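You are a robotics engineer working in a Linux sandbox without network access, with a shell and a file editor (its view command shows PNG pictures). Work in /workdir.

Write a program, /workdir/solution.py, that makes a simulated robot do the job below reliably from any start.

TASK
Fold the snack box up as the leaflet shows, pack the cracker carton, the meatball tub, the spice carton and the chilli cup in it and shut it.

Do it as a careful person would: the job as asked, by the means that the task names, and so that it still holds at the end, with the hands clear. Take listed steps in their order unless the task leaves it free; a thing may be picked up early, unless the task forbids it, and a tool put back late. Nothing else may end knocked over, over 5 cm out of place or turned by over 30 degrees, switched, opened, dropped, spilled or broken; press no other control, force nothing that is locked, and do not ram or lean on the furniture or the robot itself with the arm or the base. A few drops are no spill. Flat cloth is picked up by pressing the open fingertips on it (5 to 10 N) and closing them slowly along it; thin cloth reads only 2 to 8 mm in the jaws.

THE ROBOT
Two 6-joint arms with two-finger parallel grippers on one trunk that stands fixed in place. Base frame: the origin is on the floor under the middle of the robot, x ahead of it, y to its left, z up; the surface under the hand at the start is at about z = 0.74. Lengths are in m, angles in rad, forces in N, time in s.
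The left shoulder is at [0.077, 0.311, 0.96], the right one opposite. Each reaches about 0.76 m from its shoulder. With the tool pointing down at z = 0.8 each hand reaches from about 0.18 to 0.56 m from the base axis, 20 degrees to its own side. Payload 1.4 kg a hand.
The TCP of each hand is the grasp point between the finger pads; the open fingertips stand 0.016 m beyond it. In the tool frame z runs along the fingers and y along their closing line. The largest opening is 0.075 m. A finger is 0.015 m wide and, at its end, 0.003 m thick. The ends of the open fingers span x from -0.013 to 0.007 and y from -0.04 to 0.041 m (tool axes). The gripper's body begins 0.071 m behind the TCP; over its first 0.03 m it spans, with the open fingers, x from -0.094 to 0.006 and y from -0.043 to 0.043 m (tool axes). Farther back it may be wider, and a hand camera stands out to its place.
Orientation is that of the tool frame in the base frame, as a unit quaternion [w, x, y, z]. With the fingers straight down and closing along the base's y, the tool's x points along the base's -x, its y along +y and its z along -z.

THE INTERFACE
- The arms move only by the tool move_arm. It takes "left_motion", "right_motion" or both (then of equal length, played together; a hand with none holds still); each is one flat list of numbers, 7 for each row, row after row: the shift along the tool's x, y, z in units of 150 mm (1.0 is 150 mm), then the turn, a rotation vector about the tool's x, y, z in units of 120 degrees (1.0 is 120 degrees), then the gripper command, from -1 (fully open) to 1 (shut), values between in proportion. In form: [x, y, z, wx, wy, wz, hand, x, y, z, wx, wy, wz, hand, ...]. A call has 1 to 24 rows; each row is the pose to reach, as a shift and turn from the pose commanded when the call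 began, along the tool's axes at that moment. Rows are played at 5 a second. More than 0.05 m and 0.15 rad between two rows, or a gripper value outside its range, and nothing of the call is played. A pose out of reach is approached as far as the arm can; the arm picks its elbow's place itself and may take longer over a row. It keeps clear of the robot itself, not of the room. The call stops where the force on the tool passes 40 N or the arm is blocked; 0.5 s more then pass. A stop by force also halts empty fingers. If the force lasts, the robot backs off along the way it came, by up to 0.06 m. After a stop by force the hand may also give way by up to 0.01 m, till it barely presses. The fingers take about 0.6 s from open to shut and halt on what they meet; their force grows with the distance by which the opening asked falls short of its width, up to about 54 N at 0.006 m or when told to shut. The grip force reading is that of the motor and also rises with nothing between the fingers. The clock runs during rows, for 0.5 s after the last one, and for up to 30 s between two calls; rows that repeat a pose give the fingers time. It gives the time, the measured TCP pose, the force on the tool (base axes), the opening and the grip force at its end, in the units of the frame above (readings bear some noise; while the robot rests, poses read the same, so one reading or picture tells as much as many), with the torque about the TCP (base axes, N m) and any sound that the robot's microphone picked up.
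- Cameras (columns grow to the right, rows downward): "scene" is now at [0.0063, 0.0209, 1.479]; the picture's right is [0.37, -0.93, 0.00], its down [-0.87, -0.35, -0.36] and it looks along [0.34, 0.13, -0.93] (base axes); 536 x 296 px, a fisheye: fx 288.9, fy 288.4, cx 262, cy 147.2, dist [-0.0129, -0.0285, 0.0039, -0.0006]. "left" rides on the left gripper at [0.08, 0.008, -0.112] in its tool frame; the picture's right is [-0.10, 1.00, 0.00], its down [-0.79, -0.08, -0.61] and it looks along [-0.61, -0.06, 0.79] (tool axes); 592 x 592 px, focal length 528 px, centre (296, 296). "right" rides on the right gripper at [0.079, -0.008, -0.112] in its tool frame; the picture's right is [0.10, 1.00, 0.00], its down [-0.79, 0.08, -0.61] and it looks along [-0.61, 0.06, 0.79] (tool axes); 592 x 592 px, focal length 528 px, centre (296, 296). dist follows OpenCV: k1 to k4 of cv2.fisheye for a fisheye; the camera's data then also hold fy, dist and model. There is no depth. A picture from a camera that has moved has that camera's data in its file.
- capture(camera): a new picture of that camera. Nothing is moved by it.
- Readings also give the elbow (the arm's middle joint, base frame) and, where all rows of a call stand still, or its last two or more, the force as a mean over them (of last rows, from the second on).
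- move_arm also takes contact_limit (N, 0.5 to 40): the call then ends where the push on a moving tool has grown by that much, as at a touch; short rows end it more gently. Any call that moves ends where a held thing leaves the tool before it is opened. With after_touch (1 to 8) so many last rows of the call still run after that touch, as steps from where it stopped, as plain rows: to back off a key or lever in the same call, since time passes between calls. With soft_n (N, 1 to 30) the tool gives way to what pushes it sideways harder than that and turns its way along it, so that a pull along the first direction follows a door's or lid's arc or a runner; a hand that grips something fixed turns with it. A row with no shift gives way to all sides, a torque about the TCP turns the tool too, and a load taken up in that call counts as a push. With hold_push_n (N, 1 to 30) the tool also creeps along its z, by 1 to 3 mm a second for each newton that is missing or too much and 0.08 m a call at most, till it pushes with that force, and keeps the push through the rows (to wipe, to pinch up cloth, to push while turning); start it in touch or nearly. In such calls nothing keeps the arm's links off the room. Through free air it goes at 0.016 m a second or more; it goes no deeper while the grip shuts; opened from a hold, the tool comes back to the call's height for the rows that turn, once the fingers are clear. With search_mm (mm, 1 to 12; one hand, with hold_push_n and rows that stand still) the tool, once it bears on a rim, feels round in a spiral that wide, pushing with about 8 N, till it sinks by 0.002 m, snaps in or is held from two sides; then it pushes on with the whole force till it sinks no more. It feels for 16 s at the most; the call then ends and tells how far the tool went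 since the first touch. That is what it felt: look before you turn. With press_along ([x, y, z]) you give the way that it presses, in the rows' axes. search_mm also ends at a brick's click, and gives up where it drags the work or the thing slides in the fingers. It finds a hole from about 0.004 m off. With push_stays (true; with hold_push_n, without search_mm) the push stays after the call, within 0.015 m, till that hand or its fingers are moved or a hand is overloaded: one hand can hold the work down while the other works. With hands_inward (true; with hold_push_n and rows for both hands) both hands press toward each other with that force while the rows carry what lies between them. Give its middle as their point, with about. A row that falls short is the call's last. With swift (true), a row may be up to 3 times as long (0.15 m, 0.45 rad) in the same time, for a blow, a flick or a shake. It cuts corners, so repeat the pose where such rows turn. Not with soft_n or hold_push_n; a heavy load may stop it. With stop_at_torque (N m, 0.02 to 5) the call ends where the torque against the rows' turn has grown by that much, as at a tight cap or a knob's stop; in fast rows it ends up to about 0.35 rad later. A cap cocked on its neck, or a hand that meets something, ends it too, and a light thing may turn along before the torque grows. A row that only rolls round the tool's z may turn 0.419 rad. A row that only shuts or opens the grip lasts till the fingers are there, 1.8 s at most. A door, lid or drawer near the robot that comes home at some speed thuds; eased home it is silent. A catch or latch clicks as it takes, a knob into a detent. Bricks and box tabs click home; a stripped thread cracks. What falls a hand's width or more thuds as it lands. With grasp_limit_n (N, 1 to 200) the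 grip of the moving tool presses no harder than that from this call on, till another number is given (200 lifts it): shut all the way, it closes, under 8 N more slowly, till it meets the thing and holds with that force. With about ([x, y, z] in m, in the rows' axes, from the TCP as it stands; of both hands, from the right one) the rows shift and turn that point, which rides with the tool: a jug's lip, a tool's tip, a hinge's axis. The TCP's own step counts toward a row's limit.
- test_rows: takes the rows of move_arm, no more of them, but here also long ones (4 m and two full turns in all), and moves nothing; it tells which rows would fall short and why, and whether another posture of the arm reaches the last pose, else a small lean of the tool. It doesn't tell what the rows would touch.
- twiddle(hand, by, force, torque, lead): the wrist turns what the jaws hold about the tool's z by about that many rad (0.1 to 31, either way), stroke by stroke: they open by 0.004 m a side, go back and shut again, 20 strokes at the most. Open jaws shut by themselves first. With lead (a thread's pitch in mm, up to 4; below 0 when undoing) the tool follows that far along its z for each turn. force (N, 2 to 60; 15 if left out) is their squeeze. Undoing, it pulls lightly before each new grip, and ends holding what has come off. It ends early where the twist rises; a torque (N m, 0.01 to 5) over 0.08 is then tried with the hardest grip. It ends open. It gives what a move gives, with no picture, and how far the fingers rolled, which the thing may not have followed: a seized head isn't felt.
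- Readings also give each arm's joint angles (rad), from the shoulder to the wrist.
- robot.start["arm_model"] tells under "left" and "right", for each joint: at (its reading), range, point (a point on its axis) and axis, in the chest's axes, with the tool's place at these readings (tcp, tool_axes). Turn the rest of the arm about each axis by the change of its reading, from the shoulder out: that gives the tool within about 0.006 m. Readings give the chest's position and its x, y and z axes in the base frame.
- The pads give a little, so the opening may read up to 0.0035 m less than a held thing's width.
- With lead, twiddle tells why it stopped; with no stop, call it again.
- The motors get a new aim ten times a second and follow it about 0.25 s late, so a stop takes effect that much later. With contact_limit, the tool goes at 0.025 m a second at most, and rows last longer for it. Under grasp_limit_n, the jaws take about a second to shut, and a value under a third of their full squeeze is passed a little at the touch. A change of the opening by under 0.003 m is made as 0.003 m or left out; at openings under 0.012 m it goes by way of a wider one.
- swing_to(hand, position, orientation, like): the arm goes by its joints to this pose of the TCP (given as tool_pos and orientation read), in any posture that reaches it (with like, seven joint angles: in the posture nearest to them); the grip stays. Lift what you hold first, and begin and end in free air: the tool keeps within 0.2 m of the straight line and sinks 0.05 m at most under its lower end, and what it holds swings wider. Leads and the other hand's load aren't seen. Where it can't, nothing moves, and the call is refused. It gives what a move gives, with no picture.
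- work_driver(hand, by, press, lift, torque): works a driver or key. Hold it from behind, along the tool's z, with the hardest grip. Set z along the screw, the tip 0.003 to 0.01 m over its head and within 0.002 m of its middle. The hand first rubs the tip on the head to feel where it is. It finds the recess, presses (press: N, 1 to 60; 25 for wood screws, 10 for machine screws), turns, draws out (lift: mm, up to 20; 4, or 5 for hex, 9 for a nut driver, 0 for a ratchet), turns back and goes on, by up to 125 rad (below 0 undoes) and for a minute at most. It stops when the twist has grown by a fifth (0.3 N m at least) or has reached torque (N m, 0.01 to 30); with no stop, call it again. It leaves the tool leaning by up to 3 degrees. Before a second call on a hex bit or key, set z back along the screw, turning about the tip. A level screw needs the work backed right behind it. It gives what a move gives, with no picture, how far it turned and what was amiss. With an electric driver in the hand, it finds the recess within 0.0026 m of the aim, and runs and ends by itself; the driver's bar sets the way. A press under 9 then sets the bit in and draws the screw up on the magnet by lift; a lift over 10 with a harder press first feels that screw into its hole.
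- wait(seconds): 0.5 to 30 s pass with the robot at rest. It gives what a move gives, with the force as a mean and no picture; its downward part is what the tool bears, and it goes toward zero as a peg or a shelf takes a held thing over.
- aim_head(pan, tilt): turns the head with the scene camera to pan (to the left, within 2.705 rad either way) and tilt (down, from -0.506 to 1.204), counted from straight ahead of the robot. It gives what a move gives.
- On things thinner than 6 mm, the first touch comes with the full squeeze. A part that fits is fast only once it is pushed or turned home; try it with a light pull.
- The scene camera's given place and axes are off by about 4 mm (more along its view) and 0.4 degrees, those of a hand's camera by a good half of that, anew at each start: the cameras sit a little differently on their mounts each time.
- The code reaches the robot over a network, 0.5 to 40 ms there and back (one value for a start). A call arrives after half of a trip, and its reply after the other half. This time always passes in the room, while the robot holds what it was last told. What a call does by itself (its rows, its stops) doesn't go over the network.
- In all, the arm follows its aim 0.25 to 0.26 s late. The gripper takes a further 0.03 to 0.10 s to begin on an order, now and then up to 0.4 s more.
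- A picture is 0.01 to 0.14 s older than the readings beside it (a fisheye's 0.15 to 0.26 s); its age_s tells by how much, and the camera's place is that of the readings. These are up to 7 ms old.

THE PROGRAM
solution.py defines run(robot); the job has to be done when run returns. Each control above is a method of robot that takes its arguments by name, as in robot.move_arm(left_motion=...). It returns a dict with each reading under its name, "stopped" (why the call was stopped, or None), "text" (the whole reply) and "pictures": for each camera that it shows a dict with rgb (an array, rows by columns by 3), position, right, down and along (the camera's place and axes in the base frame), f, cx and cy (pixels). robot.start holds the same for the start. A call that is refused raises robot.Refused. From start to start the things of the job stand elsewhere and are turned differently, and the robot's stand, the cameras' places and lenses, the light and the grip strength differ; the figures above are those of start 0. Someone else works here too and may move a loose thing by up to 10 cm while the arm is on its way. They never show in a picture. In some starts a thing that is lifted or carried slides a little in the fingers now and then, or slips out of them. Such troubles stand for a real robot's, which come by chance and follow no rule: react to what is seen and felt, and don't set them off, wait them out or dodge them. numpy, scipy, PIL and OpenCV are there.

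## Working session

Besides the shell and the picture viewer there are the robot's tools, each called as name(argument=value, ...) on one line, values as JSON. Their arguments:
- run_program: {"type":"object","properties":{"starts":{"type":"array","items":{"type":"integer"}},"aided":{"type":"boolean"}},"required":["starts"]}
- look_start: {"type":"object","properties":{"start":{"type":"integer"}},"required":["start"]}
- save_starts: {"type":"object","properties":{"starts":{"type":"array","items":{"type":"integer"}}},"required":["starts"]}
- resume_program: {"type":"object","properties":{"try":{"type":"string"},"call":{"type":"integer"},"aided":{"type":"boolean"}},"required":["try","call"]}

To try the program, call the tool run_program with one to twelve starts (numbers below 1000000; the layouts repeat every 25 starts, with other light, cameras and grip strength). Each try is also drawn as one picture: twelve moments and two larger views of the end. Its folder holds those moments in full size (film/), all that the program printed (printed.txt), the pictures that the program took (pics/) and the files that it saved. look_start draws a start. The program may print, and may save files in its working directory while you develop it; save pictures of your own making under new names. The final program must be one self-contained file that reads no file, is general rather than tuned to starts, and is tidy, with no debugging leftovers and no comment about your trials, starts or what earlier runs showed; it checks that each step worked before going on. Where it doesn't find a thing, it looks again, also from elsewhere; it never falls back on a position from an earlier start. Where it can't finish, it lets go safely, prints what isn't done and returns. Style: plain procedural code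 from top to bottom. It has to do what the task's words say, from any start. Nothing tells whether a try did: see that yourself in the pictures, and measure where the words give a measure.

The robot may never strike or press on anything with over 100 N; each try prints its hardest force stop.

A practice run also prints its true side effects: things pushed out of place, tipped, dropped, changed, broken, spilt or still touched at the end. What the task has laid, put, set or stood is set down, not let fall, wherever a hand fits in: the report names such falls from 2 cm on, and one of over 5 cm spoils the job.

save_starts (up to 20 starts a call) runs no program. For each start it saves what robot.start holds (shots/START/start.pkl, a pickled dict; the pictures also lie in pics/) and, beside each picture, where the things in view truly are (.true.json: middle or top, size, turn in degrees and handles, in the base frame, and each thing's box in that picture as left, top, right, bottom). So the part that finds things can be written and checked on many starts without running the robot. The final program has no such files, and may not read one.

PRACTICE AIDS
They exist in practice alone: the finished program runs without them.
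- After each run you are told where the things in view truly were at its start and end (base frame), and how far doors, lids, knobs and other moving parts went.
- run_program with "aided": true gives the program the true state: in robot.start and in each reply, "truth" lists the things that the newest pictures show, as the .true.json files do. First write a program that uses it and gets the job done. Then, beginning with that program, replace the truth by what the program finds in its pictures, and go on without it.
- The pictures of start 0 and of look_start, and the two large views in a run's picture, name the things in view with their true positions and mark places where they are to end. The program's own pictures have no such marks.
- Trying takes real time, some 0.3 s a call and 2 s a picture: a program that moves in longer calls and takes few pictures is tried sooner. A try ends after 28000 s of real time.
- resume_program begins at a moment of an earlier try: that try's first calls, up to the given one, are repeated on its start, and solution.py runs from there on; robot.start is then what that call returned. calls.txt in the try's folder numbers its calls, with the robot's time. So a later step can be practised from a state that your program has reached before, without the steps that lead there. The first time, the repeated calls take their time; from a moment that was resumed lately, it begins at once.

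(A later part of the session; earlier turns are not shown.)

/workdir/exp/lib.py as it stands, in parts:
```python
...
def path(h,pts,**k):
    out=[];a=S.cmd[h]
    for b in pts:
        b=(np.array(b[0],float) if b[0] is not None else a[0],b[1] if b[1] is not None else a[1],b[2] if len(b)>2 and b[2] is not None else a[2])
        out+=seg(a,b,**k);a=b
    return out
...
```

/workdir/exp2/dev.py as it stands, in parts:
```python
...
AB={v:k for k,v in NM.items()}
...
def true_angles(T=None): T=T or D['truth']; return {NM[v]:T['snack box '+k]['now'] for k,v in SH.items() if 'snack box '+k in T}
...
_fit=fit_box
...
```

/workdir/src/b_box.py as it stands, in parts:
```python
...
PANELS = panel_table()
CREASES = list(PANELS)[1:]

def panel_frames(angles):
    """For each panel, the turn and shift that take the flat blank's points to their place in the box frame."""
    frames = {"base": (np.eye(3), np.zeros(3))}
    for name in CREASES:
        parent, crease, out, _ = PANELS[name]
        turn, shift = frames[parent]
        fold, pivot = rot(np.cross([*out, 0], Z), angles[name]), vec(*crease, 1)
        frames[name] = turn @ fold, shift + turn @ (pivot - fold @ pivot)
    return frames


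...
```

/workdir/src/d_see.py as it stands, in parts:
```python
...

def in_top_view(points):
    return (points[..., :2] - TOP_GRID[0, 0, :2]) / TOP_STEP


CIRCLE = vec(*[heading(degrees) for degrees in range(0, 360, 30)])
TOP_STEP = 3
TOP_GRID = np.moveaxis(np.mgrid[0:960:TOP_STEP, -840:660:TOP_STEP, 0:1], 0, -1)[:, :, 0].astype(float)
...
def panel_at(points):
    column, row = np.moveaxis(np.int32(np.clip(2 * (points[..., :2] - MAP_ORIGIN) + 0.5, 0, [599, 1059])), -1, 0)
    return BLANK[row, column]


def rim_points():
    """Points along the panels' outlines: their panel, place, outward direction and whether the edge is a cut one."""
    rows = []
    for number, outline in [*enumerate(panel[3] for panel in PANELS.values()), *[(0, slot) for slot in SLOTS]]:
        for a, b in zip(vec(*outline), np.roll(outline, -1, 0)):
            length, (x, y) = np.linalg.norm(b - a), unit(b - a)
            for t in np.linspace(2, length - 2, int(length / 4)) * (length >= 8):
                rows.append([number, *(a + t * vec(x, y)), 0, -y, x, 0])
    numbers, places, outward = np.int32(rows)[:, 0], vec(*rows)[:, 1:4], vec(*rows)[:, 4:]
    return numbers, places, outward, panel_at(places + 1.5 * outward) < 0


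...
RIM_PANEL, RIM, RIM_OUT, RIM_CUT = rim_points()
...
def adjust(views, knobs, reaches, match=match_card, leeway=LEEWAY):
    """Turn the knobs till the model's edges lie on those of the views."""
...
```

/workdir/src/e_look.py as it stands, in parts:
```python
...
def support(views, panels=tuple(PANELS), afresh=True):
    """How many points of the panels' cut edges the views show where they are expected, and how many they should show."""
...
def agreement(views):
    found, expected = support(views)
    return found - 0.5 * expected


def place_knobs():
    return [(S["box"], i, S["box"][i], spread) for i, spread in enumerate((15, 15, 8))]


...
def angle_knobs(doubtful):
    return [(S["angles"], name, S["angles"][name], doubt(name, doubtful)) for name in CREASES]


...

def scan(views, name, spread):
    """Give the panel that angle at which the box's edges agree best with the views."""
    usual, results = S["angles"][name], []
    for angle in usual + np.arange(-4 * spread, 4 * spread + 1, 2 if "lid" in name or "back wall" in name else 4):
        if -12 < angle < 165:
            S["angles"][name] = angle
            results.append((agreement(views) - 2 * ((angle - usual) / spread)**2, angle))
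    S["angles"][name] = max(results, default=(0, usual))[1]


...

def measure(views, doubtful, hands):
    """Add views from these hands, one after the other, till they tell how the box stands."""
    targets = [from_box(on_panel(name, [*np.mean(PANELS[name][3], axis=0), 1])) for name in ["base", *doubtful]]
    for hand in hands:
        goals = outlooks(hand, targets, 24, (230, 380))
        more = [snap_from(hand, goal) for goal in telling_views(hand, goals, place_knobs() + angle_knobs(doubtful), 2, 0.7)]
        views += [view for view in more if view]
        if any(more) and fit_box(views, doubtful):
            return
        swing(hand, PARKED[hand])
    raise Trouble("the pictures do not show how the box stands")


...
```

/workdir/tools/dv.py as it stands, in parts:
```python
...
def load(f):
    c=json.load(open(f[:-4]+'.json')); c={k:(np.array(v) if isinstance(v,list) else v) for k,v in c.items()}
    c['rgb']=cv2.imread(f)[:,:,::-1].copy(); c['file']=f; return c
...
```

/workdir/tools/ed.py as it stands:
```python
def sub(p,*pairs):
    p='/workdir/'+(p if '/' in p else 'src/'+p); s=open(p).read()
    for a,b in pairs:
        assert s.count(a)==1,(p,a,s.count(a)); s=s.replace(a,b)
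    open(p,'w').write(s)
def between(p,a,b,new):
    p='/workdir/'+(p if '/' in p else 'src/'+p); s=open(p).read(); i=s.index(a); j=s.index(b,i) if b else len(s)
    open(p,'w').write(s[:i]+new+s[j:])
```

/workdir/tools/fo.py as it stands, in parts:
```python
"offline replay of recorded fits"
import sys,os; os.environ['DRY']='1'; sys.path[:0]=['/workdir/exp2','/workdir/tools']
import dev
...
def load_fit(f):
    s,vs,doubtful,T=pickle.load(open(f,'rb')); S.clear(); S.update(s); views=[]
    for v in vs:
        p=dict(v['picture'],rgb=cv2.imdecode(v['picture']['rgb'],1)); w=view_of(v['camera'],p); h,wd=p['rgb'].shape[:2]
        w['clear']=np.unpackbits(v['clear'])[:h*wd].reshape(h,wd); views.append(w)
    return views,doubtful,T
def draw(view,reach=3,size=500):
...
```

```bash
cd /workdir && python3 tools/lv.py 091 22 606 665 Sf,Sn,Efn,FW,WT,IW l | cut -c1-150 | sed 's/>work:320//; s/>shove:342/s/'
```

```text
606 147>close_on: |l -120 738 242 (-0 1 2) F 0.0 -0.3 -0.4 w0.0 g45 | Sf=77 Sn=78 Efn=76 FW=0 WT=-0 IW=0 b 367 -235 0
607 147>raise_fro |l -120 738 242 (-0 1 2) F 0.0 -0.3 -0.4 w0.0 g45 | Sf=74 Sn=78 Efn=76 FW=0 WT=-0 IW=0 b 373 -237 0
610 147>raise_fro |l -1 171 10 (-1 3 -3) F 0.1 -0.3 -0.4 w0.0 g45 | Sf=74 Sn=78 Efn=76 FW=-0 WT=-0 IW=0 b 374 -238 -1
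611 147>raise_fro |l -3 174 8 (-3 6 -5) F 0.4 -1.1 -0.7 w0.0 g45 | Sf=86 Sn=78 Efn=76 FW=10 WT=5 IW=4 b 372 -236 0
612 147 |l -4 173 7 (-4 9 -11) F 0.1 -1.2 0.8 w0.0 g45 | Sf=86 Sn=78 Efn=76 FW=9 WT=5 IW=4 b 372 -236 0
613 147 |l -4 172 11 (-4 8 -7) F 0.4 -2.3 0.5 w0.0 g45 | Sf=86 Sn=78 Efn=76 FW=11 WT=6 IW=5 b 372 -236 0
614 147 |l -5 171 11 (-5 7 -7) F 0.8 -3.3 0.2 w0.0 g45 | Sf=86 Sn=78 Efn=76 FW=10 WT=6 IW=5 b 371 -237 0
615 147 |l -5 169 13 (-5 5 -5) F 1.3 -4.2 -0.5 w0.0 g45 | Sf=86 Sn=78 Efn=76 FW=11 WT=7 IW=6 b 371 -238 0
616 147 |l -5 167 17 (-5 10 -9) F 1.8 -5.2 -0.8 w0.0 g46 | Sf=86 Sn=78 Efn=76 FW=11 WT=9 IW=8 b 371 -238 0
617 147 |l -4 165 19 (-4 8 -8) F 2.1 -6.0 -0.9 w0.0 g45 | Sf=86 Sn=78 Efn=76 FW=11 WT=10 IW=9 b 371 -239 0
618 147 |l -4 164 20 (-4 7 -6) F 2.4 -6.6 -1.1 w0.0 g45 | Sf=86 Sn=78 Efn=76 FW=11 WT=10 IW=9 b 371 -239 0
619 147 |l -4 164 20 (-4 7 -6) F 2.4 -6.5 -1.2 w0.0 g45 | Sf=86 Sn=78 Efn=76 FW=11 WT=10 IW=9 b 371 -239 0
620 147 |l -4 160 27 (-4 9 -8) F 1.9 -5.7 -0.8 w0.0 g46 | Sf=86 Sn=78 Efn=76 FW=13 WT=13 IW=12 b 371 -239 0
621 147 |l -4 158 29 (-4 7 -6) F 2.7 -7.1 -1.9 w0.0 g45 | Sf=86 Sn=78 Efn=76 FW=12 WT=16 IW=14 b 371 -240 0
622 147 |l -4 158 29 (-4 7 -6) F 2.5 -6.6 -1.9 w0.0 g45 | Sf=86 Sn=78 Efn=76 FW=12 WT=16 IW=14 b 371 -240 0
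623 147 |l -4 158 29 (-4 7 -6) F 2.6 -6.6 -2.3 w0.0 g45 | Sf=86 Sn=78 Efn=76 FW=12 WT=16 IW=14 b 371 -240 0
624 147 |l -4 157 30 (-4 13 -12) F 1.3 -4.8 -0.2 w0.0 g45 | Sf=86 Sn=78 Efn=76 FW=12 WT=17 IW=14 b 371 -240 0
625 147 |l -3 145 43 (-3 1 1) F 2.2 -5.8 -2.0 w0.0 g45 | Sf=86 Sn=78 Efn=76 FW=16 WT=30 IW=14 b 371 -240 0
626 147 |l -0 136 49 (-0 -2 1) F 1.1 -3.6 -0.4 w0.0 g46 | Sf=86 Sn=78 Efn=76 FW=24 WT=34 IW=10 b 371 -240 0
627 147 |l 0 134 51 (0 3 -4) F 0.4 -2.4 1.2 w0.0 g45 | Sf=86 Sn=78 Efn=76 FW=25 WT=34 IW=10 b 371 -240 0
628 147 |l -0 133 52 (-0 2 -3) F -0.0 -1.5 2.2 w0.0 g46 | Sf=86 Sn=78 Efn=76 FW=26 WT=34 IW=10 b 371 -240 0
629 147 |l -1 133 53 (-1 2 -2) F -0.3 -0.8 2.8 w0.0 g45 | Sf=86 Sn=78 Efn=76 FW=27 WT=33 IW=10 b 371 -240 0
630 147 |l -1 129 57 (-1 7 -5) F -0.2 -1.3 2.9 w0.0 g45 | Sf=86 Sn=78 Efn=76 FW=31 WT=32 IW=9 b 371 -240 0
631 147 |l -1 127 58 (-1 5 -3) F -0.2 -1.4 3.1 w0.0 g46 | Sf=86 Sn=78 Efn=76 FW=34 WT=32 IW=9 b 371 -240 0
632 147 |l 0 109 73 (0 -4 5) F -0.1 -0.6 2.7 w0.0 g45 | Sf=86 Sn=76 Efn=78 FW=54 WT=26 IW=6 b 371 -240 0
633 147 |l 1 111 72 (1 -2 4) F -0.4 -0.3 2.3 w0.0 g45 | Sf=86 Sn=76 Efn=78 FW=54 WT=25 IW=6 b 370 -240 0
634 147 |l 1 112 72 (1 -1 4) F -0.5 -0.2 1.7 w0.0 g45 | Sf=86 Sn=76 Efn=78 FW=54 WT=25 IW=6 b 370 -239 0
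635 147 |l 1 113 71 (1 0 3) F -0.6 -0.5 1.1 w0.0 g46 | Sf=86 Sn=76 Efn=77 FW=53 WT=25 IW=6 b 370 -239 0
636 147 |l 0 111 71 (0 7 -0) F -0.8 -1.2 0.7 w0.0 g46 | Sf=86 Sn=76 Efn=78 FW=55 WT=24 IW=6 b 370 -240 0
637 147 |l -2 107 70 (-2 3 -1) F -0.5 -1.5 0.4 w0.0 g45 | Sf=86 Sn=75 Efn=78 FW=57 WT=24 IW=5 b 369 -240 0
638 147 |l -1 98 73 (-1 3 -1) F -0.8 -1.2 1.1 w0.0 g45 | Sf=86 Sn=74 Efn=81 FW=65 WT=24 IW=5 b 369 -240 0
639 147 |l -1 88 75 (-1 3 0) F -0.8 -0.8 1.3 w0.0 g46 | Sf=86 Sn=73 Efn=84 FW=73 WT=24 IW=5 b 369 -240 0
640 147 |l -1 79 77 (-1 4 1) F -1.0 -0.6 1.7 w0.0 g46 | Sf=86 Sn=73 Efn=86 FW=81 WT=23 IW=5 b 369 -240 0
641 147 |l -2 78 77 (-2 3 1) F -1.2 -0.6 2.0 w0.0 g45 | Sf=86 Sn=73 Efn=87 FW=82 WT=23 IW=4 b 369 -240 0
642 147 |l -2 76 77 (-2 1 1) F -0.9 -1.0 1.4 w0.0 g45 | Sf=86 Sn=73 Efn=87 FW=83 WT=23 IW=4 b 369 -240 1
643 150>roll_fron |l -3 76 77 (-3 1 1) F -0.8 -1.0 1.3 w0.0 g46 | Sf=88 Sn=73 Efn=87 FW=83 WT=22 IW=4 b 369 -240 1
644 151>roll_fron |l -4 83 69 (-4 8 -7) F 0.7 -2.1 -0.8 w0.0 g45 | Sf=88 Sn=73 Efn=85 FW=78 WT=19 IW=2 b 368 -213 1
645 152>roll_fron |l -3 83 69 (-3 8 -7) F 0.6 -2.0 -0.8 w0.0 g45 | Sf=89 Sn=73 Efn=85 FW=77 WT=19 IW=2 b 368 -213 1
646 159>roll_fron |l -4 76 83 (-4 3 -10) F -0.7 -1.0 2.2 w0.0 g46 | Sf=89 Sn=73 Efn=86 FW=80 WT=18 IW=2 b 368 -213 1
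647 161s |l -5 64 85 (-5 0 -5) F -0.5 -1.7 0.5 w5.8 g0 | Sf=89 Sn=73 Efn=92 FW=89 WT=19 IW=2 b 368 -213 0
648 161s |l -5 52 83 (-5 -1 -0) F 0.7 -1.9 -2.3 w24.8 g0 | Sf=89 Sn=73 Efn=98 FW=91 WT=31 IW=8 b 368 -213 1
649 161s |l -6 44 74 (-6 -2 -0) F 0.5 -1.5 -3.6 w44.5 g0 | Sf=89 Sn=75 Efn=104 FW=91 WT=46 IW=12 b 368 -213 1
650 161s |l -5 39 64 (-5 -2 -1) F 0.7 -1.0 -4.7 w54.7 g0 | Sf=89 Sn=81 Efn=109 FW=91 WT=64 IW=13 b 368 -213 1
651 161s |l -4 39 52 (-4 0 -2) F 0.4 0.4 -5.4 w54.7 g0 | Sf=89 Sn=90 Efn=107 FW=90 WT=84 IW=13 b 368 -213 1
652 161s |l -3 39 49 (-3 1 6) F 0.9 0.6 -5.5 w49.6 g0 | Sf=89 Sn=92 Efn=105 FW=90 WT=89 IW=13 b 368 -213 0
653 161s |l -2 40 49 (-2 1 6) F 0.8 0.9 -6.5 w49.6 g0 | Sf=89 Sn=92 Efn=105 FW=90 WT=89 IW=13 b 368 -213 0
654 161s |l -3 40 48 (-3 1 5) F 0.8 1.0 -7.7 w49.6 g0 | Sf=89 Sn=92 Efn=105 FW=90 WT=89 IW=13 b 368 -213 0
655 161s |l -3 41 48 (-3 2 5) F 0.9 1.1 -9.1 w49.6 g0 | Sf=89 Sn=92 Efn=105 FW=90 WT=89 IW=13 b 368 -213 0
656 164s |l -3 40 48 (-3 1 12) F 1.6 -1.0 -9.5 w43.5 g0 | Sf=89 Sn=92 Efn=104 FW=90 WT=89 IW=13 b 368 -213 0
657 164s |l -3 40 48 (-3 1 12) F 1.5 -0.9 -11.8 w43.5 g0 | Sf=89 Sn=92 Efn=104 FW=90 WT=89 IW=14 b 368 -213 0
658 164s |l -4 41 47 (-4 2 11) F 1.5 -1.0 -14.2 w43.5 g0 | Sf=89 Sn=92 Efn=103 FW=90 WT=89 IW=14 b 368 -213 0
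659 164s |l -4 41 46 (-4 2 10) F 1.8 -1.3 -17.2 w43.5 g0 | Sf=89 Sn=92 Efn=103 FW=90 WT=89 IW=16 b 368 -213 0
660 164s |l -3 40 47 (-3 -4 19) F 3.1 -2.0 -13.6 w39.4 g0 | Sf=89 Sn=92 Efn=102 FW=90 WT=89 IW=17 b 368 -213 0
661 164s |l -3 41 46 (-3 -3 18) F 2.8 -1.8 -16.6 w39.4 g0 | Sf=89 Sn=92 Efn=102 FW=90 WT=89 IW=18 b 368 -213 0
662 164s |l -4 41 44 (-4 -3 16) F 2.0 -1.3 -18.3 w39.4 g0 | Sf=89 Sn=92 Efn=101 FW=90 WT=87 IW=23 b 368 -213 0
663 164s |l -5 43 27 (-5 -1 -1) F 0.8 -0.2 -16.0 w39.8 g1 | Sf=89 Sn=90 Efn=91 FW=90 WT=94 IW=43 b 368 -213 0
664 164s |l -7 60 10 w49.6 g1 | Sf=89 Sn=89 Efn=89 FW=87 WT=86 IW=48 b 370 -210 0
```

```bash
cd /workdir && python3 tools/lv.py 091 4 364 380 Sf,Sn,Efn,FW,WT,IW l | cut -c1-150; ls runs | grep -E '^0(6[89]|7[0-4])'; grep -v '^ *$' runs/074_start4/log.txt | cut -c1-170 | head -30
```

```text
364 147>raise_fro |l -101 738 241 (0 -0 1) F -0.1 -0.1 0.0 w0.0 g40 | Sf=75 Sn=78 Efn=75 FW=0 WT=-0 IW=0 b 366 -236 1
367 147>raise_fro |l -1 172 9 (-1 4 -4) F 0.2 -0.7 -0.5 w0.0 g40 | Sf=74 Sn=78 Efn=75 FW=-2 WT=-0 IW=0 b 367 -237 1
368 147>raise_fro |l -2 174 6 (-2 6 -7) F -0.2 0.2 1.3 w0.0 g40 | Sf=86 Sn=78 Efn=75 FW=8 WT=4 IW=4 b 367 -237 1
369 147>work:320 |l -1 173 9 (-1 9 -9) F -0.5 -0.4 2.0 w0.0 g40 | Sf=86 Sn=78 Efn=75 FW=9 WT=5 IW=4 b 367 -237 1
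370 147>work:320 |l -1 172 12 (-1 8 -6) F -0.1 -2.3 1.3 w0.0 g40 | Sf=86 Sn=78 Efn=75 FW=9 WT=6 IW=5 b 367 -237 1
371 147>work:320 |l -1 171 12 (-1 7 -6) F 0.3 -4.0 0.7 w0.0 g40 | Sf=86 Sn=78 Efn=75 FW=9 WT=6 IW=5 b 367 -237 1
372 147>work:320 |l -1 171 13 (-1 7 -5) F 0.6 -5.5 0.0 w0.0 g40 | Sf=86 Sn=78 Efn=75 FW=9 WT=6 IW=6 b 367 -237 1
373 147>work:320 |l -2 166 22 (-2 8 -5) F 1.9 -8.6 -2.4 w0.0 g40 | Sf=86 Sn=78 Efn=75 FW=9 WT=11 IW=11 b 367 -238 1
374 147>work:320 |l -3 167 19 (-3 9 -8) F 2.0 -7.7 -2.6 w0.0 g40 | Sf=86 Sn=78 Efn=75 FW=8 WT=11 IW=11 b 367 -238 1
375 147>work:320 |l -2 167 19 (-2 10 -8) F 2.2 -7.7 -2.7 w0.0 g40 | Sf=86 Sn=78 Efn=75 FW=8 WT=11 IW=11 b 367 -239 1
376 147>work:320 |l -2 167 18 (-2 10 -8) F 2.2 -7.5 -2.7 w0.0 g40 | Sf=86 Sn=78 Efn=75 FW=8 WT=11 IW=10 b 367 -239 1
377 147>work:320 |l -2 166 20 (-2 15 -15) F 1.5 -6.5 -1.2 w0.0 g40 | Sf=86 Sn=78 Efn=75 FW=9 WT=11 IW=10 b 367 -239 1
378 147>work:320 |l -2 164 25 (-2 13 -10) F 1.6 -7.8 -1.6 w0.0 g40 | Sf=86 Sn=78 Efn=75 FW=10 WT=13 IW=12 b 367 -239 1
379 147>work:320 |l -2 164 25 (-2 13 -10) F 1.8 -8.2 -2.0 w0.0 g40 | Sf=86 Sn=78 Efn=75 FW=10 WT=13 IW=12 b 367 -239 1
380 147>work:320 |l -2 164 25 (-2 13 -10) F 1.7 -8.0 -1.9 w0.0 g40 | Sf=86 Sn=78 Efn=75 FW=10 WT=13 IW=12 b 367 -239 1
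068_start4
069_start4
070_start4
071_start4
072_start4
073_start4
074_start4
282 over l tip [ 0.8 75.3 55.5] F [-0.6  0.4  0.8] w 0.0 39.9 | Sn=88 Sf=88 Efn=90? Eff=90? Ebn=-1 FW=90 WT=73 IW=106 Wf=1 box 358 -230 1 y0 t0
283 2 l tip [-0.4 74.7 55.2] F [ 0.1 -0.3 -2.7] w 0.0 39.8 | Sn=88 Sf=88 Efn=90? Eff=90? Ebn=-1 FW=90 WT=75 IW=104 Wf=1 box 358 -230 1 y0 t0
    {'FW': 89.7, 'WT': 74.6, 'IW': 104.3}
  >> 284 heard: click, click
284 5 l tip [-0.9 75.  53.5] F [ 0.5 -0.3 -5.8] w 0.0 39.7 | Sn=89 Sf=89 Efn=90? Eff=90? Ebn=-1 FW=90 WT=80 IW=99 Wf=1 box 358 -230 1 y0 t0
    {'FW': 89.5, 'WT': 80.5, 'IW': 98.6}
285 8 l tip [-0.8 75.7 52.5] F [ 0.2 -0.1 -8.3] w 0.0 40.2 | Sn=89 Sf=89 Efn=90? Eff=90? Ebn=-1 FW=90 WT=80 IW=99 Wf=1 box 358 -230 1 y0 t0
    {'FW': 89.5, 'WT': 80.5, 'IW': 98.6}
286 12 l tip [-1.7 75.8 51.5] F [  0.4  -0.2 -12.4] w 0.0 39.3 | Sn=89 Sf=89 Efn=90? Eff=90? Ebn=-1 FW=90 WT=80 IW=99 Wf=1 box 358 -230 1 y0 t0
    {'FW': 89.5, 'WT': 80.5, 'IW': 98.6}
287 16 l tip [-4.5 76.  50.9] F [  0.5   0.  -16. ] w 0.0 40.4 | Sn=89 Sf=89 Efn=90? Eff=90? Ebn=-1 FW=90 WT=81 IW=98 Wf=1 box 358 -230 1 y0 t0
    {'FW': 89.5, 'WT': 80.9, 'IW': 98.2}
288 20 l tip [-2.4 77.3 50.4] F [  0.4   0.1 -17.1] w 0.0 40.3 | Sn=89 Sf=89 Efn=90? Eff=90? Ebn=-1 FW=90 WT=81 IW=98 Wf=1 box 358 -230 1 y0 t0
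    {'FW': 89.5, 'WT': 80.9, 'IW': 98.2}
    {'FW': 89.5, 'WT': 80.9, 'IW': 98.1}
MARK 292 pressed t=394
MARK 292 end t=394
```

```bash
cd /workdir && python3 tools/lv.py 091 22 40 52 '' lr | cut -c1-170; echo; python3 tools/lv.py 091 22 104 136 '' lr | cut -c1-170 | awk 'NR%2==0'; grep -E 'slide' runs/091_start{0,4,10,18,23}/log.txt | cut -c1-150
```

```text
40 86>press:24 |r -1 -201 -2 (-1 -1 -1) F -0.2 0.0 -8.0 w0.0 g46 |  b 485 -117 -13
41 86>press:25 |r -1 -201 -1 (0 0 0) F 0.1 -0.2 -9.1 w0.0 g46 |  b 485 -117 -13
42 87>set_jaws: |l -364 551 239 (-0 -1 -1) F 0.1 0.1 0.2 w0.0 g45 |  b 485 -117 -13
43 87>swing:100 |l -4 159 47 (-4 -1 -0) F 0.2 0.1 0.1 w0.0 g45 |  b 485 -117 -13
45 87>press:23 |l 1 161 20 (1 1 3) F 0.1 -0.3 -0.6 w0.0 g45 |  b 485 -117 -13
46 87>press:24 |l -0 161 5 (-0 1 6) F 0.7 -0.9 -10.4 w0.0 g45 |  b 485 -117 -13
47 87>press:25 |l 0 162 5 (0 1 -0) F -0.3 -0.1 -8.6 w0.0 g45 |  b 485 -117 -13
48 92>work:320 |l 151 275 5 (0 1 -0) F -0.7 0.1 -8.5 w0.0 g45 |r 69 -78 -2 (-0 1 0) F -0.2 -0.1 -8.8 w0.0 g45 |  b 485 -117 -13
49 92>work:320 |l 149 273 5 (6 5 0) F -2.1 0.5 -7.6 w0.0 g45 |r 69 -81 -1 (3 5 1) F -0.6 -0.7 -8.9 w0.0 g45 |  b 485 -117 -13
50 92>work:320 |l 147 273 4 (5 5 -1) F -3.2 0.4 -7.7 w0.0 g45 |r 68 -81 -2 (2 4 0) F -0.8 -1.2 -9.1 w0.0 g45 |  b 485 -117 -13
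51 92>work:320 |l 146 273 4 (4 5 -1) F -4.4 0.4 -7.5 w0.0 g44 |r 68 -82 -2 (2 4 0) F -1.1 -1.6 -8.9 w0.0 g46 |  b 485 -117 -13
52 92>work:320 |l 153 271 8 w0.0 g45 |r 73 -81 1 w0.0 g46 |  b 486 -117 -13

105 87>swing:100 |l -1 158 46 (-1 -2 -1) F -0.2 0.3 0.5 w0.0 g45 |  b 483 -123 -12
108 87>press:24 |l 0 159 5 (0 -1 6) F 0.7 -0.8 -10.4 w0.0 g45 |  b 483 -123 -12
110 92>work:320 |l 145 268 5 (-0 -0 0) F 0.2 -0.6 -9.3 w0.0 g44 |r 70 -82 -2 (-0 -1 0) F 0.0 -0.0 -8.9 w0.0 g45 |  b 483 -123 -12
112 92>work:320 |l 143 267 5 (6 5 0) F -1.4 -1.3 -8.7 w0.0 g45 |r 70 -84 -2 (3 4 0) F -0.4 -1.5 -9.1 w0.0 g45 |  b 483 -123 -12
114 92>work:320 |l 142 267 5 (5 5 0) F -2.8 -2.4 -8.5 w0.0 g44 |r 69 -85 -2 (3 3 0) F -0.6 -2.6 -8.8 w0.0 g45 |  b 483 -123 -12
116 92>work:320 |l 132 260 5 (3 4 -0) F -3.9 -3.1 -9.4 w0.0 g45 |r 65 -94 -1 (2 1 0) F -1.8 -2.6 -8.0 w0.0 g45 |  b 477 -131 -11
118 92>work:320 |l 113 247 5 (-0 2 -0) F -4.6 -2.8 -8.9 w0.0 g45 |r 55 -108 -1 (0 0 0) F -1.2 -3.1 -9.7 w0.0 g45 |  b 463 -144 -10
120 92>work:320 |l 97 234 5 (-0 1 -0) F -4.6 -2.7 -8.8 w0.0 g45 |r 49 -122 -1 (2 -0 1) F -1.2 -3.1 -8.8 w0.0 g45 |  b 453 -156 -8
122 92>work:320 |l 79 222 5 (-1 2 -0) F -4.5 -2.8 -9.4 w0.0 g45 |r 41 -135 -1 (3 -1 1) F -1.3 -3.0 -9.3 w0.0 g45 |  b 441 -168 -7
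124 92>work:320 |l 64 210 5 (-1 2 -0) F -4.6 -2.5 -8.7 w0.0 g45 |r 33 -147 -1 (3 0 1) F -1.7 -3.0 -9.1 w0.0 g46 |  b 431 -180 -5
126 92>work:320 |l 48 199 5 (-1 3 -0) F -4.7 -2.3 -9.3 w0.0 g45 |r 22 -159 -1 (-0 1 0) F -2.0 -3.1 -9.2 w0.0 g45 |  b 418 -191 -4
128 92>work:320 |l 31 186 5 (-2 2 -0) F -4.2 -2.4 -9.5 w0.0 g45 |r 16 -173 -1 (1 -0 1) F -1.6 -3.3 -9.1 w0.0 g45 |  b 407 -203 -3
130 92>work:320 |l 17 175 4 (0 3 -1) F -4.8 -2.3 -9.4 w0.0 g45 |r 10 -187 -1 (3 -1 1) F -1.7 -3.9 -8.8 w0.0 g46 |  b 398 -215 -1
132 92>work:320 |l 1 162 5 (0 3 -0) F -4.6 -2.5 -9.1 w0.0 g45 |r -1 -200 -1 (0 -2 1) F -1.6 -2.8 -8.9 w0.0 g45 |  b 386 -227 0
134 94>let_go:63 |l -10 167 50 (-0 2 -3) F -0.2 0.5 1.1 w0.0 g45 |  b 385 -227 0
136 94>let_go:63 |r -8 -200 46 (-2 0 -3) F -0.3 0.6 1.8 w0.0 g45 |  b 385 -227 0
runs/091_start0/log.txt:# 35 slide [ 368.  -273.2    0. ] 88 t=165  box 376 -261 y-7 z1 t0 | off [-0.5  1.6  0.3]  27s
runs/091_start0/log.txt:# 88 slide [ 368.  -273.2    0. ] 124 t=222  box 376 -264 y-4 z1 t0 | off [-1.1  0.3  0.3]  21s
runs/091_start4/log.txt:# 36 slide [ 368. -235.    0.] 75 t=157  box 371 -233 y0 z1 t0 | off [ 0.3  0.5 -0.4]  22s
runs/091_start10/log.txt:# 35 slide [ 368. -235.    0.] 77 t=162  box 383 -238 y0 z1 t0 | off [0.8 1.3 0.7]  26s
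runs/091_start10/log.txt:# 340 slide [ 451. -235.    0.] 379 t=734 Sf=60 Sn=26 Eff=-1 Efn=1 Ebf=-1 Ebn=1 box 446 -249 y4 z1 t0 | off [0.  1.  0.1]  17
runs/091_start10/log.txt:# 413 slide [ 451. -235.    0.] 447 t=851 Sf=60 Sn=29 Eff=-1 Efn=1 Ebf=-1 Ebn=1 box 456 -245 y3 z1 t0 | off [-0.2  0.8 -0.7] 
runs/091_start10/log.txt:# 481 slide [ 451. -235.    0.] 515 t=968 Sf=60 Sn=32 Eff=-1 Ebf=-1 Ebn=1 box 460 -242 y3 z1 t0 | off [ 0.1  0.2 -0.1]  24s
runs/091_start18/log.txt:# 36 slide [ 368.  -241.9    0. ] 87 t=173  box 405 -240 y-4 z1 t0 | off [ 1.4  0.8 -0.4]  27s
runs/091_start18/log.txt:# 87 slide [ 368.  -241.9    0. ] 124 t=236  box 389 -241 y-2 z1 t0 | off [ 1.3  2.  -0.9]  29s
runs/091_start18/log.txt:# 124 slide [ 368.  -241.9    0. ] 156 t=290  box 388 -241 y-2 z1 t0 | off [ 0.9  1.2 -0.7]  22s
runs/091_start18/log.txt:# 156 slide [ 368.  -241.9    0. ] 187 t=341  box 388 -241 y-2 z1 t0 | off [-0.   1.2 -0.7]  17s
runs/091_start18/log.txt:# 459 slide [ 448.  -241.9    0. ] 499 t=920 Sf=31 Sn=17 Eff=1 Efn=1 Ebn=1 Wf=1 box 449 -250 y6 z1 t0 | off [-0.4  0.6  0.6] 
runs/091_start18/log.txt:# 499 slide [ 448.  -241.9    0. ] 532 t=976 Sf=31 Sn=17 Eff=1 Efn=1 Ebn=1 Wf=1 box 454 -246 y2 z1 t0 | off [-0.4 -0.1  0.7] 
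runs/091_start23/log.txt:# 37 slide [ 368.  -294.4    0. ] 74 t=160  box 371 -297 y0 z1 t0 | off [ 1.2 -0.4  0.5]  22s
```

```bash
cd /workdir && python3 tools/lv.py 091 18 132 148 '' lr | cut -c1-170 | grep work | awk 'NR%2==1'; head -8 runs/091_start10/log.txt | cut -c1-170; python3 tools/lv.py 091 18 48 78 '' lr | cut -c1-170 | grep work | awk 'NR%4==1'; ls runs/091_start18 runs/091_start18/film | head -40 | tr '\n' ' '
```

```text
136 92>work:320 |l 18 162 1 (0 0 0) F 0.1 -0.1 -9.0 w0.0 g40 |r 6 -198 1 (1 1 -0) F -0.1 -0.5 -9.2 w0.0 g40 |  b 389 -241 -2
138 92>work:320 |l 14 162 1 (10 0 1) F -2.2 1.2 -7.5 w0.0 g39 |r 5 -198 2 (3 0 0) F -0.8 -0.1 -7.8 w0.0 g39 |  b 389 -241 -2
140 92>work:320 |l 1 165 1 (4 2 1) F -3.0 0.6 -8.5 w0.0 g39 |r 3 -198 2 (3 1 0) F -1.7 0.3 -8.0 w0.0 g40 |  b 388 -241 -2
142 92>work:320 |l 0 164 1 (4 2 1) F -2.8 -1.2 -9.8 w0.0 g40 |r 2 -198 1 (2 1 -0) F -2.4 0.3 -8.6 w0.0 g39 |  b 388 -241 -2
6 survey edge 291 board low 118 leaflet [ 729.2 -394. ] [670.8  22. ] box [ 429.7 -163.1   -5.7]  box 435 -170 y-5 z0 t0
19 cal left 6 (1454, 1547) joints [-0.2 -0.3 -0.3 -4.1 -0.7 -6.1] base [-18.1   3.2   4.2] lag [0.2 0.6 0.5 0.5 0.6 0.5] nudge 0.21 46s
33 cal right 6 (804, 836) joints [-0.4  0.6 -0.1 -1.9 -0.8 -2.5] base [-8.5  9.5 -1.1] lag [0.2 0.6 0.3 0.3 0.4 0.2] nudge 0.25 39s
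# 35 slide [ 368. -235.    0.] 77 t=162  box 383 -238 y0 z1 t0 | off [0.8 1.3 0.7]  26s
102 cal left 11 (1965, 2069) joints [-0.2 -0.2 -0.1 -3.8 -0.7 -6. ] base [-18.   1.   1.] lag [0.3 0.7 0.2 0.2 0.5 0.2] nudge 0.50 75s
125 cal right 11 (1660, 1689) joints [-0.4  0.6  0.3 -1.9 -0.8 -2.6] base [-9.9  9.1 -0.6] lag [0.2 0.4 0.5 0.4 0.3 0.2] nudge 0.33 62s
# 127 lift_side far 158 t=349 Sf=22 Eff=1 Ebf=1 box 382 -238 y-1 z1 t0 | off [-0.7 -0.2 -0. ]  18s
# 158 raise_side far 
51 92>work:320 |l 151 169 -1 (-0 2 -1) F -0.9 1.0 -8.2 w0.0 g40 |r 76 -182 1 (0 0 -0) F -0.1 -0.2 -8.8 w0.0 g36 |  b 496 -228 -13
55 92>work:320 |l 137 170 0 (6 3 1) F -2.9 1.2 -7.2 w0.0 g40 |r 72 -183 1 (6 2 -0) F -3.0 0.3 -7.7 w0.0 g36 |  b 493 -227 -12
59 92>work:320 |l 124 170 -0 (3 3 1) F -2.3 -1.3 -8.7 w0.0 g40 |r 61 -183 1 (0 3 -0) F -3.7 -1.8 -9.7 w0.0 g35 |  b 484 -228 -12
63 92>work:320 |l 93 167 0 (3 1 1) F -3.2 -0.8 -8.1 w0.0 g39 |r 46 -190 1 (1 -1 -0) F -4.0 -2.2 -9.1 w0.0 g35 |  b 464 -233 -10
67 92>work:320 |l 51 165 0 (3 2 1) F -3.8 0.3 -7.3 w0.0 g38 |r 25 -194 1 (-0 -0 -0) F -4.7 -1.4 -8.8 w0.0 g35 |  b 438 -236 -7
71 92>work:320 |l 18 162 1 (1 1 2) F -3.4 -1.1 -8.9 w0.0 g39 |r 9 -196 1 (-2 0 -0) F -4.7 -1.3 -8.5 w0.0 g35 |  b 418 -238 -5
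runs/091_start18: calls.txt film film.png fit087.pkl fit124.pkl fit156.pkl fit187.pkl fit269.pkl fit308.pkl fit326.pkl fit359.pkl fit394.pkl fit410.pkl fit426.pkl fit442.pkl fit459.pkl fit499.pkl fit532.pkl log.pkl log.txt marks.pkl pics printed.txt solution.py  runs/091_start18/film: 00_0s.png 01_47s.png 02_94s.png 03_141s.png 04_219s.png 05_330s.png 06_462s.png 07_572s.png 08_674s.png 09_790s.png 10_898s.png 11_975s.png 
```

```bash
cd /workdir && cat tools/fo.py; cat > tmp/e1.py <<'EOF'
import sys; sys.path.insert(0,'/workdir/tools')
from ed import *
sub('d_see.py',("panel_at(places + 1.5 * outward) < 0","panel_at(places + outward) < 0"),
('''def in_top_view(points):
    return (points[..., :2] - TOP_GRID[0, 0, :2]) / TOP_STEP


''',''))
EOF
python3 tmp/e1.py; python3 - <<'EOF'
import os,sys; os.environ['DRY']='1'; sys.path[:0]=['/workdir/exp2']
from dev import *
for i,n in enumerate(PANELS): print(n,(RIM_PANEL==i).sum(),RIM_CUT[RIM_PANEL==i].sum(),end='; ')
EOF
ls runs/091_start22/fit* runs/091_start23/fit* runs/091_start4/fit* runs/091_start0/fit* | sed 's/.*start//; s/.pkl//' | tr '\n' ' '
```

```text
"offline replay of recorded fits"
import sys,os; os.environ['DRY']='1'; sys.path[:0]=['/workdir/exp2','/workdir/tools']
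import dev
from dev import *
from dv import grid,save
dev.clear_of_arms=lambda v,size:None
def load_fit(f):
    s,vs,doubtful,T=pickle.load(open(f,'rb')); S.clear(); S.update(s); views=[]
    for v in vs:
        p=dict(v['picture'],rgb=cv2.imdecode(v['picture']['rgb'],1)); w=view_of(v['camera'],p); h,wd=p['rgb'].shape[:2]
        w['clear']=np.unpackbits(v['clear'])[:h*wd].reshape(h,wd); views.append(w)
    return views,doubtful,T
def draw(view,reach=3,size=500):
    im=np.clip(view['rgb']*(0.6+0.4*view['clear'][...,None]),0,255); im=(255*(im/255)**0.7).astype(np.uint8)
    n,f,p,nn,dk=card_edges(view); sp,ok=find_edges(view,p,nn,dk,reach if view['camera']!='scene' else 1.5)
    o=np.zeros(2); w=592
    if view['camera']=='scene':
        w=200; o=np.clip(project(view,from_box([0,-60,0]))-w/2,0,[536-w,296-w]).astype(int); im=im[o[1]:o[1]+w,o[0]:o[0]+w]
    k=size/w; im=cv2.resize(im,(size,size),interpolation=cv2.INTER_CUBIC if k>1 else cv2.INTER_AREA)
    for q,g,l in zip(p,ok,dk): cv2.circle(im,tuple(np.int32(16*((q-o+.5)*k-.5))),16,((0,255,255) if l else (0,255,0)) if g else (255,0,0),-1,cv2.LINE_AA,4)
    return im
def to_truth(T):
    S['angles'].update(true_angles(T)); S['box']=true_box(T)+S['gauge']
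if __name__=='__main__':
    for f in sorted(sum([glob.glob('/workdir/runs/'+a+'.pkl') for a in sys.argv[1:]],[])):
        views,doubtful,T=load_fit(f); t=time.time(); A=true_angles(T); pri={AB[n]:'%.0f/%.0f'%(S['angles'][n],A[n]) for n in doubtful}; ok=dev._fit(views,doubtful)
        err={AB[n]:round(S['angles'][n]-A[n]) for n in A if abs(S['angles'][n]-A[n])>3}
        print(f[14:-4],len(views),pri,ok,S['box']-true_box(T)-S['gauge'],err or '','%.1fs'%(time.time()-t))
base 210 44; front wall 116 26; wall top 90 1; inner wall 107 63; back wall 114 26; lid 162 10; flap 96 55; far side 102 41; far front ear 46 36; far back ear 46 36; far wing 78 43; near side 102 41; near front ear 46 36; near back ear 46 36; near wing 78 43; 0/fit088 0/fit124 0/fit210 0/fit246 0/fit264 0/fit301 0/fit343 0/fit360 0/fit384 0/fit408 0/fit447 0/fit477 0/fit512 0/fit573 0/fit580 0/fit586 0/fit591 22/fit065 22/fit097 22/fit145 22/fit175 22/fit261 22/fit300 22/fit316 22/fit349 22/fit386 22/fit402 22/fit436 22/fit453 22/fit485 22/fit520 22/fit536 22/fit560 22/fit576 22/fit601 22/fit679 22/fit685 22/fit692 22/fit698 22/fit715 22/fit784 22/fit790 22/fit796 22/fit802 22/fit820 22/fit882 22/fit888 22/fit893 22/fit899 22/fit917 22/fit980 22/fit986 22/fit991 22/fit997 23/fit074 23/fit157 23/fit193 23/fit211 23/fit245 23/fit280 23/fit296 23/fit320 23/fit345 23/fit429 23/fit437 23/fit446 23/fit455 23/fit473 23/fit537 23/fit544 23/fit550 23/fit556 23/fit573 23/fit635 23/fit641 23/fit646 23/fit651 23/fit668 23/fit731 23/fit737 23/fit742 23/fit747 4/fit075 4/fit159 4/fit198 4/fit216 4/fit248 4/fit293 4/fit309 4/fit333 4/fit358 4/fit392 4/fit426 4/fit460 4/fit490 
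```

```bash
cd /workdir && python3 tools/fo.py 091_start22/fit{679,784,882} 091_start23/fit{429,537,635} 091_start4/fit{392,426,460} 091_start0/fit{447,477,512,573} 2>&1 | cut -c1-200
```

```text
091_start0/fit447 3 {'IW': '-0/0'} True [-1.165  0.988 -0.738]  1.9s
091_start0/fit477 3 {'IW': '0/1'} True [-0.65   1.817  0.008]  2.3s
091_start0/fit512 3 {'IW': '1/1'} True [ 0.169  2.058 -0.223]  2.8s
091_start0/fit573 3 {'FW': '1/-0', 'WT': '-0/0', 'IW': '-0/1'} False [ 0.05   0.874 -0.555]  4.8s
091_start22/fit679 3 {'FW': '90/52', 'WT': '85/52', 'IW': '90/28'} False [ 0.021  1.47  -0.685] {'WT': -22, 'IW': 29} 6.1s
091_start22/fit784 3 {'FW': '90/16', 'WT': '85/41', 'IW': '90/22'} False [-0.248 -0.13  -0.236] {'FW': -4, 'WT': 54, 'IW': 63} 5.1s
091_start22/fit882 3 {'FW': '17/15', 'WT': '43/44', 'IW': '19/24'} False [0.035 1.123 0.136] {'WT': 5, 'IW': -5} 5.0s
091_start23/fit429 3 {'FW': '90/51', 'WT': '85/54', 'IW': '90/45'} False [-0.203  1.207 -0.282] {'Efn': 5, 'Eff': 3, 'FW': 19, 'WT': -14, 'IW': 39} 5.1s
091_start23/fit537 3 {'FW': '90/13', 'WT': '85/42', 'IW': '90/36'} False [-0.632  0.328 -0.225] {'WT': 63, 'IW': 36} 5.2s
091_start23/fit635 3 {'FW': '90/13', 'WT': '85/42', 'IW': '90/34'} False [-0.35  -0.394 -0.257] {'WT': 56, 'IW': 55} 4.7s
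091_start4/fit392 3 {'IW': '1/0'} True [0.353 1.221 0.396]  1.9s
091_start4/fit426 3 {'IW': '1/0'} True [0.759 1.256 0.474]  2.6s
091_start4/fit460 3 {'IW': '2/0'} True [-0.032  1.779  0.425]  2.4s
```

```bash
cd /workdir && cat > tmp/e1.py <<'EOF'
import sys; sys.path.insert(0,'/workdir/tools')
from ed import *
between('e_look.py','def scan(','def measure(','''def choose(views, guesses, spread):
    """Take that of the guessed angles with which the box's edges agree best with the views."""
    usual, worth = dict(S["angles"]), []
    for guess in guesses:
        S["angles"].update(guess)
        worth.append(agreement(views) - 2 * (sum(guess[name] - usual[name] for name in guess) / spread)**2)
    S["angles"].update(guesses[np.argmax(worth)])


def scan(views, name, spread):
    angles = S["angles"][name] + np.arange(-4 * spread, 4 * spread + 1, 2 if name in ("lid", "back wall") else 4)
    choose(views, [{name: angle} for angle in np.unique(np.clip(angles, -10, 165))], spread)


def fit_box(views, doubtful):
    """Fit the box's place and angles to the views. Tells whether they bear the result out."""
    adjust(views, place_knobs(), (16, 10, 6))
    for name in CREASES:
        found, expected = support(views, [name])
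        if name == "wall top":
            if "front wall" in doubtful:
                choose(views, [curled(curl) for curl in range(0, 185, 4)], 60)
        elif name in doubtful and name != "inner wall":
            scan(views, name, 40)
        elif found < 0.7 * (expected - 4):
            scan(views, name, 6)
    adjust(views, place_knobs() + angle_knobs(doubtful), (6, 4, 3))
    seen = [support(views)] + [support(views, family(name), False) for name in doubtful]
    return all(found > max(8, 0.6 * expected) for found, expected in seen)


''')
sub('b_box.py',('''def panel_frames(''','''def family(name):
    """The panel and all that hang on it."""
    return [name] + [member for child in CREASES if PANELS[child][0] == name for member in family(child)]


def curled(curl):
    """How the two creases of the front wall's roll share this angle when nothing presses on them."""
    top = np.interp(curl, (0, 80, 110, 180), (0, 53, 56, 82))
    return {"wall top": top, "inner wall": curl - top}


def panel_frames('''))
EOF
python3 tmp/e1.py; sed -i "s/views,doubtful,T=load_fit(f); t=time.time()/views,doubtful,T=load_fit(f); doubtful=['front wall','wall top','inner wall'] if 'inner wall' in doubtful else doubtful; t=time.time()/" tools/fo.py; python3 tools/fo.py 091_start22/fit{679,784,882} 091_start23/fit{429,537,635} 091_start4/fit392 091_start0/fit{447,573} 2>&1 | cut -c1-200
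```

```text
091_start0/fit447 3 {'FW': '0/0', 'WT': '-0/0', 'IW': '-0/0'} True [-1.169  0.99  -0.735]  3.7s
091_start0/fit573 3 {'FW': '1/-0', 'WT': '-0/0', 'IW': '-0/1'} True [ 0.044  0.874 -0.555]  3.9s
091_start22/fit679 3 {'FW': '90/52', 'WT': '85/52', 'IW': '90/28'} True [ 0.182  1.482 -0.705] {'Efn': -5, 'WT': -8, 'IW': 14} 5.1s
091_start22/fit784 3 {'FW': '90/16', 'WT': '85/41', 'IW': '90/22'} True [-0.513 -0.161 -0.181] {'WT': 5, 'IW': -5} 4.0s
091_start22/fit882 3 {'FW': '17/15', 'WT': '43/44', 'IW': '19/24'} True [0.038 1.122 0.136] {'WT': 5, 'IW': -5} 3.9s
091_start23/fit429 3 {'FW': '90/51', 'WT': '85/54', 'IW': '90/45'} False [-0.231  1.275 -0.277] {'Efn': 5, 'Eff': 4, 'FW': 25, 'WT': 7, 'IW': 14} 4.7s
091_start23/fit537 3 {'FW': '90/13', 'WT': '85/42', 'IW': '90/36'} True [-0.64   0.327 -0.224] {'WT': 63, 'IW': 36} 4.2s
091_start23/fit635 3 {'FW': '90/13', 'WT': '85/42', 'IW': '90/34'} True [-0.333 -0.4   -0.265] {'IW': 93} 3.5s
091_start4/fit392 3 {'FW': '-0/-0', 'WT': '1/0', 'IW': '1/0'} True [0.348 1.217 0.393]  3.6s
```

```bash
cd /workdir && cat > tmp/t4.py <<'EOF'
import sys; sys.path[:0]=['/workdir/tools']
from fo import *
ims=[]
for f in sys.argv[1:]:
    views,doubtful,T=load_fit('/workdir/runs/'+f+'.pkl'); doubtful=['front wall','wall top','inner wall'] if 'inner wall' in doubtful else doubtful
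    ok=dev._fit(views,doubtful); print(ok,agreement(views),[(AB[n],round(S['angles'][n]),support(views,[n])) for n in doubtful])
    A=true_angles(T); S['angles'].update({n:A[n] for n in doubtful}); print(' truth',agreement(views),[(AB[n],round(S['angles'][n]),support(views,[n])) for n in doubtful])
    ims+=[draw(v,size=420) for v in views[:3]]
cv2.imwrite('/workdir/tmp/a.png',np.vstack([np.hstack(ims[i:i+3]) for i in range(0,len(ims),3)])[...,::-1])
EOF
python3 tmp/t4.py 091_start23/fit635 091_start23/fit429
```

```text
True 291.0 [('FW', 12, (22, 22)), ('WT', 45, (0, 0)), ('IW', 127, (32, 36))]
 truth 273.5 [('FW', 13, (41, 42)), ('WT', 42, (0, 0)), ('IW', 34, (7, 44))]
False 139.5 [('FW', 75, (15, 19)), ('WT', 61, (1, 2)), ('IW', 59, (9, 35))]
 truth 187.0 [('FW', 51, (26, 28)), ('WT', 54, (2, 2)), ('IW', 45, (63, 106))]
```

View /workdir/tmp/a.png

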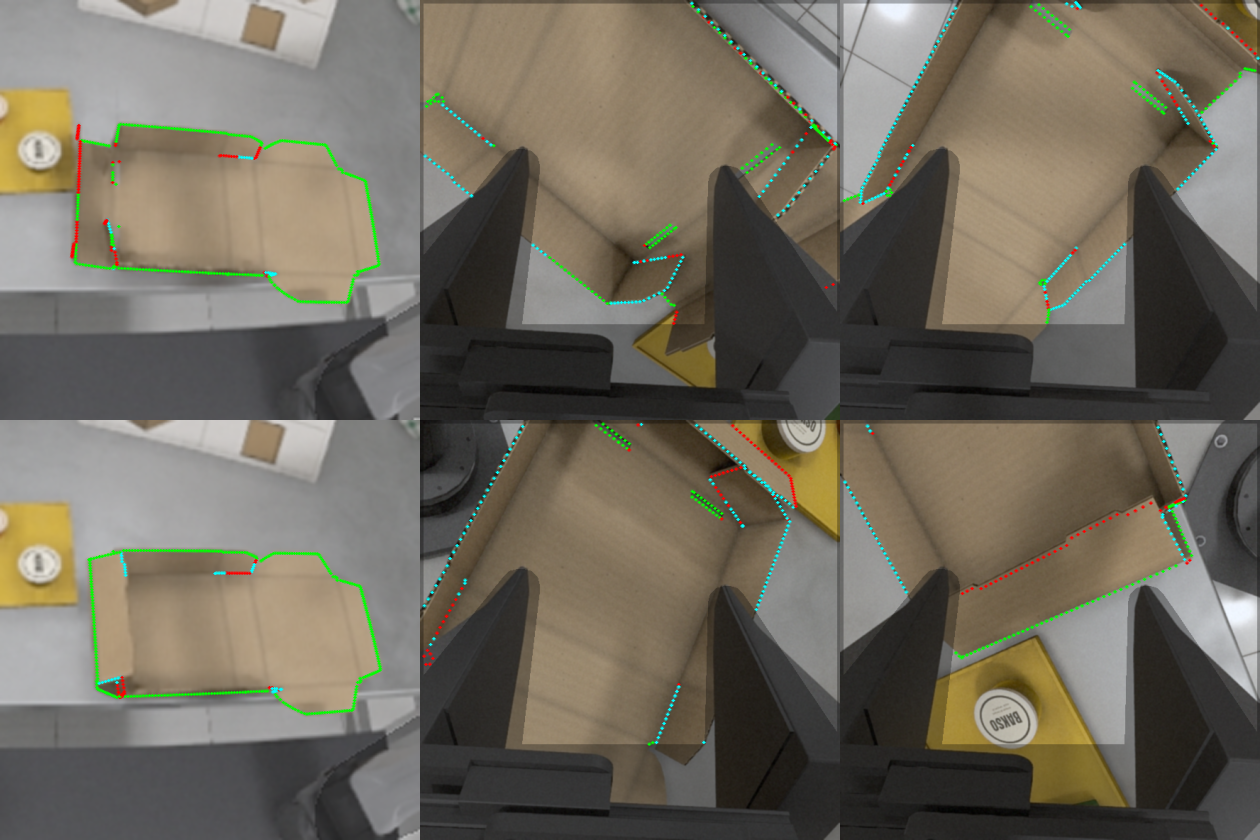

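```bash
cd /workdir && python3 - <<'EOF'
import os,sys; os.environ['DRY']='1'; sys.path[:0]=['/workdir/exp2']
from dev import *
L=pickle.load(open('runs/091_start23/log.pkl','rb'))
e=[x for x in L if x['n']==429][0]
for k in ('snack box','snack box front wall','snack box wall top','snack box inner wall','snack box right front ear'): print({a:b for a,b in e['truth'][k].items() if a not in('box','name')})
e=[x for x in L if x['n']==345][0]
for k in ('snack box','snack box front wall','snack box wall top','snack box inner wall'): print({a:b for a,b in e['truth'][k].items() if a not in('box','name')})
EOF
```

```text
{'centre': [0.348, -0.199, 0.742], 'size': [0.183, 0.163, 0.003], 'yaw': -179.0, 'tilt': 0, 'foot_top_z': [0.74, 0.743]}
{'centre': [0.348, -0.102, 0.761], 'moves': 'turns', 'axis': [1.0, 0.01, 0.0], 'pivot': [0.348, -0.117, 0.741], 'now': 50.6, 'shut_open': [90.0, 0.0]}
{'centre': [0.347, -0.087, 0.783], 'moves': 'turns', 'axis': [1.0, 0.01, 0.0], 'pivot': [0.347, -0.086, 0.779], 'now': 54.0, 'shut_open': [90.0, 0.0]}
{'centre': [0.348, -0.109, 0.798], 'handles': [[0.348, -0.122, 0.807]], 'moves': 'turns', 'axis': [1.0, 0.01, 0.0], 'pivot': [0.347, -0.088, 0.786], 'now': 44.7, 'shut_open': [90.0, 0.0]}
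{'centre': [0.279, -0.115, 0.771], 'handles': [[0.302, -0.11, 0.772]], 'moves': 'turns', 'axis': [0.2, 0.0, -0.98], 'pivot': [0.251, -0.122, 0.766], 'now': 77.8, 'shut_open': [90.0, 0.0]}
{'centre': [0.368, -0.3, 0.742], 'size': [0.183, 0.163, 0.003], 'yaw': -179.0, 'tilt': 0, 'foot_top_z': [0.74, 0.743]}
{'centre': [0.366, -0.194, 0.742], 'moves': 'turns', 'axis': [1.0, 0.01, 0.0], 'pivot': [0.367, -0.219, 0.742], 'now': -0.0, 'shut_open': [90.0, 0.0]}
{'centre': [0.366, -0.166, 0.742], 'moves': 'turns', 'axis': [1.0, 0.01, 0.0], 'pivot': [0.366, -0.17, 0.742], 'now': -0.0, 'shut_open': [90.0, 0.0]}
{'centre': [0.366, -0.139, 0.741], 'handles': [[0.366, -0.122, 0.741]], 'moves': 'turns', 'axis': [1.0, 0.01, 0.0], 'pivot': [0.366, -0.163, 0.741], 'now': 0.1, 'shut_open': [90.0, 0.0]}
```

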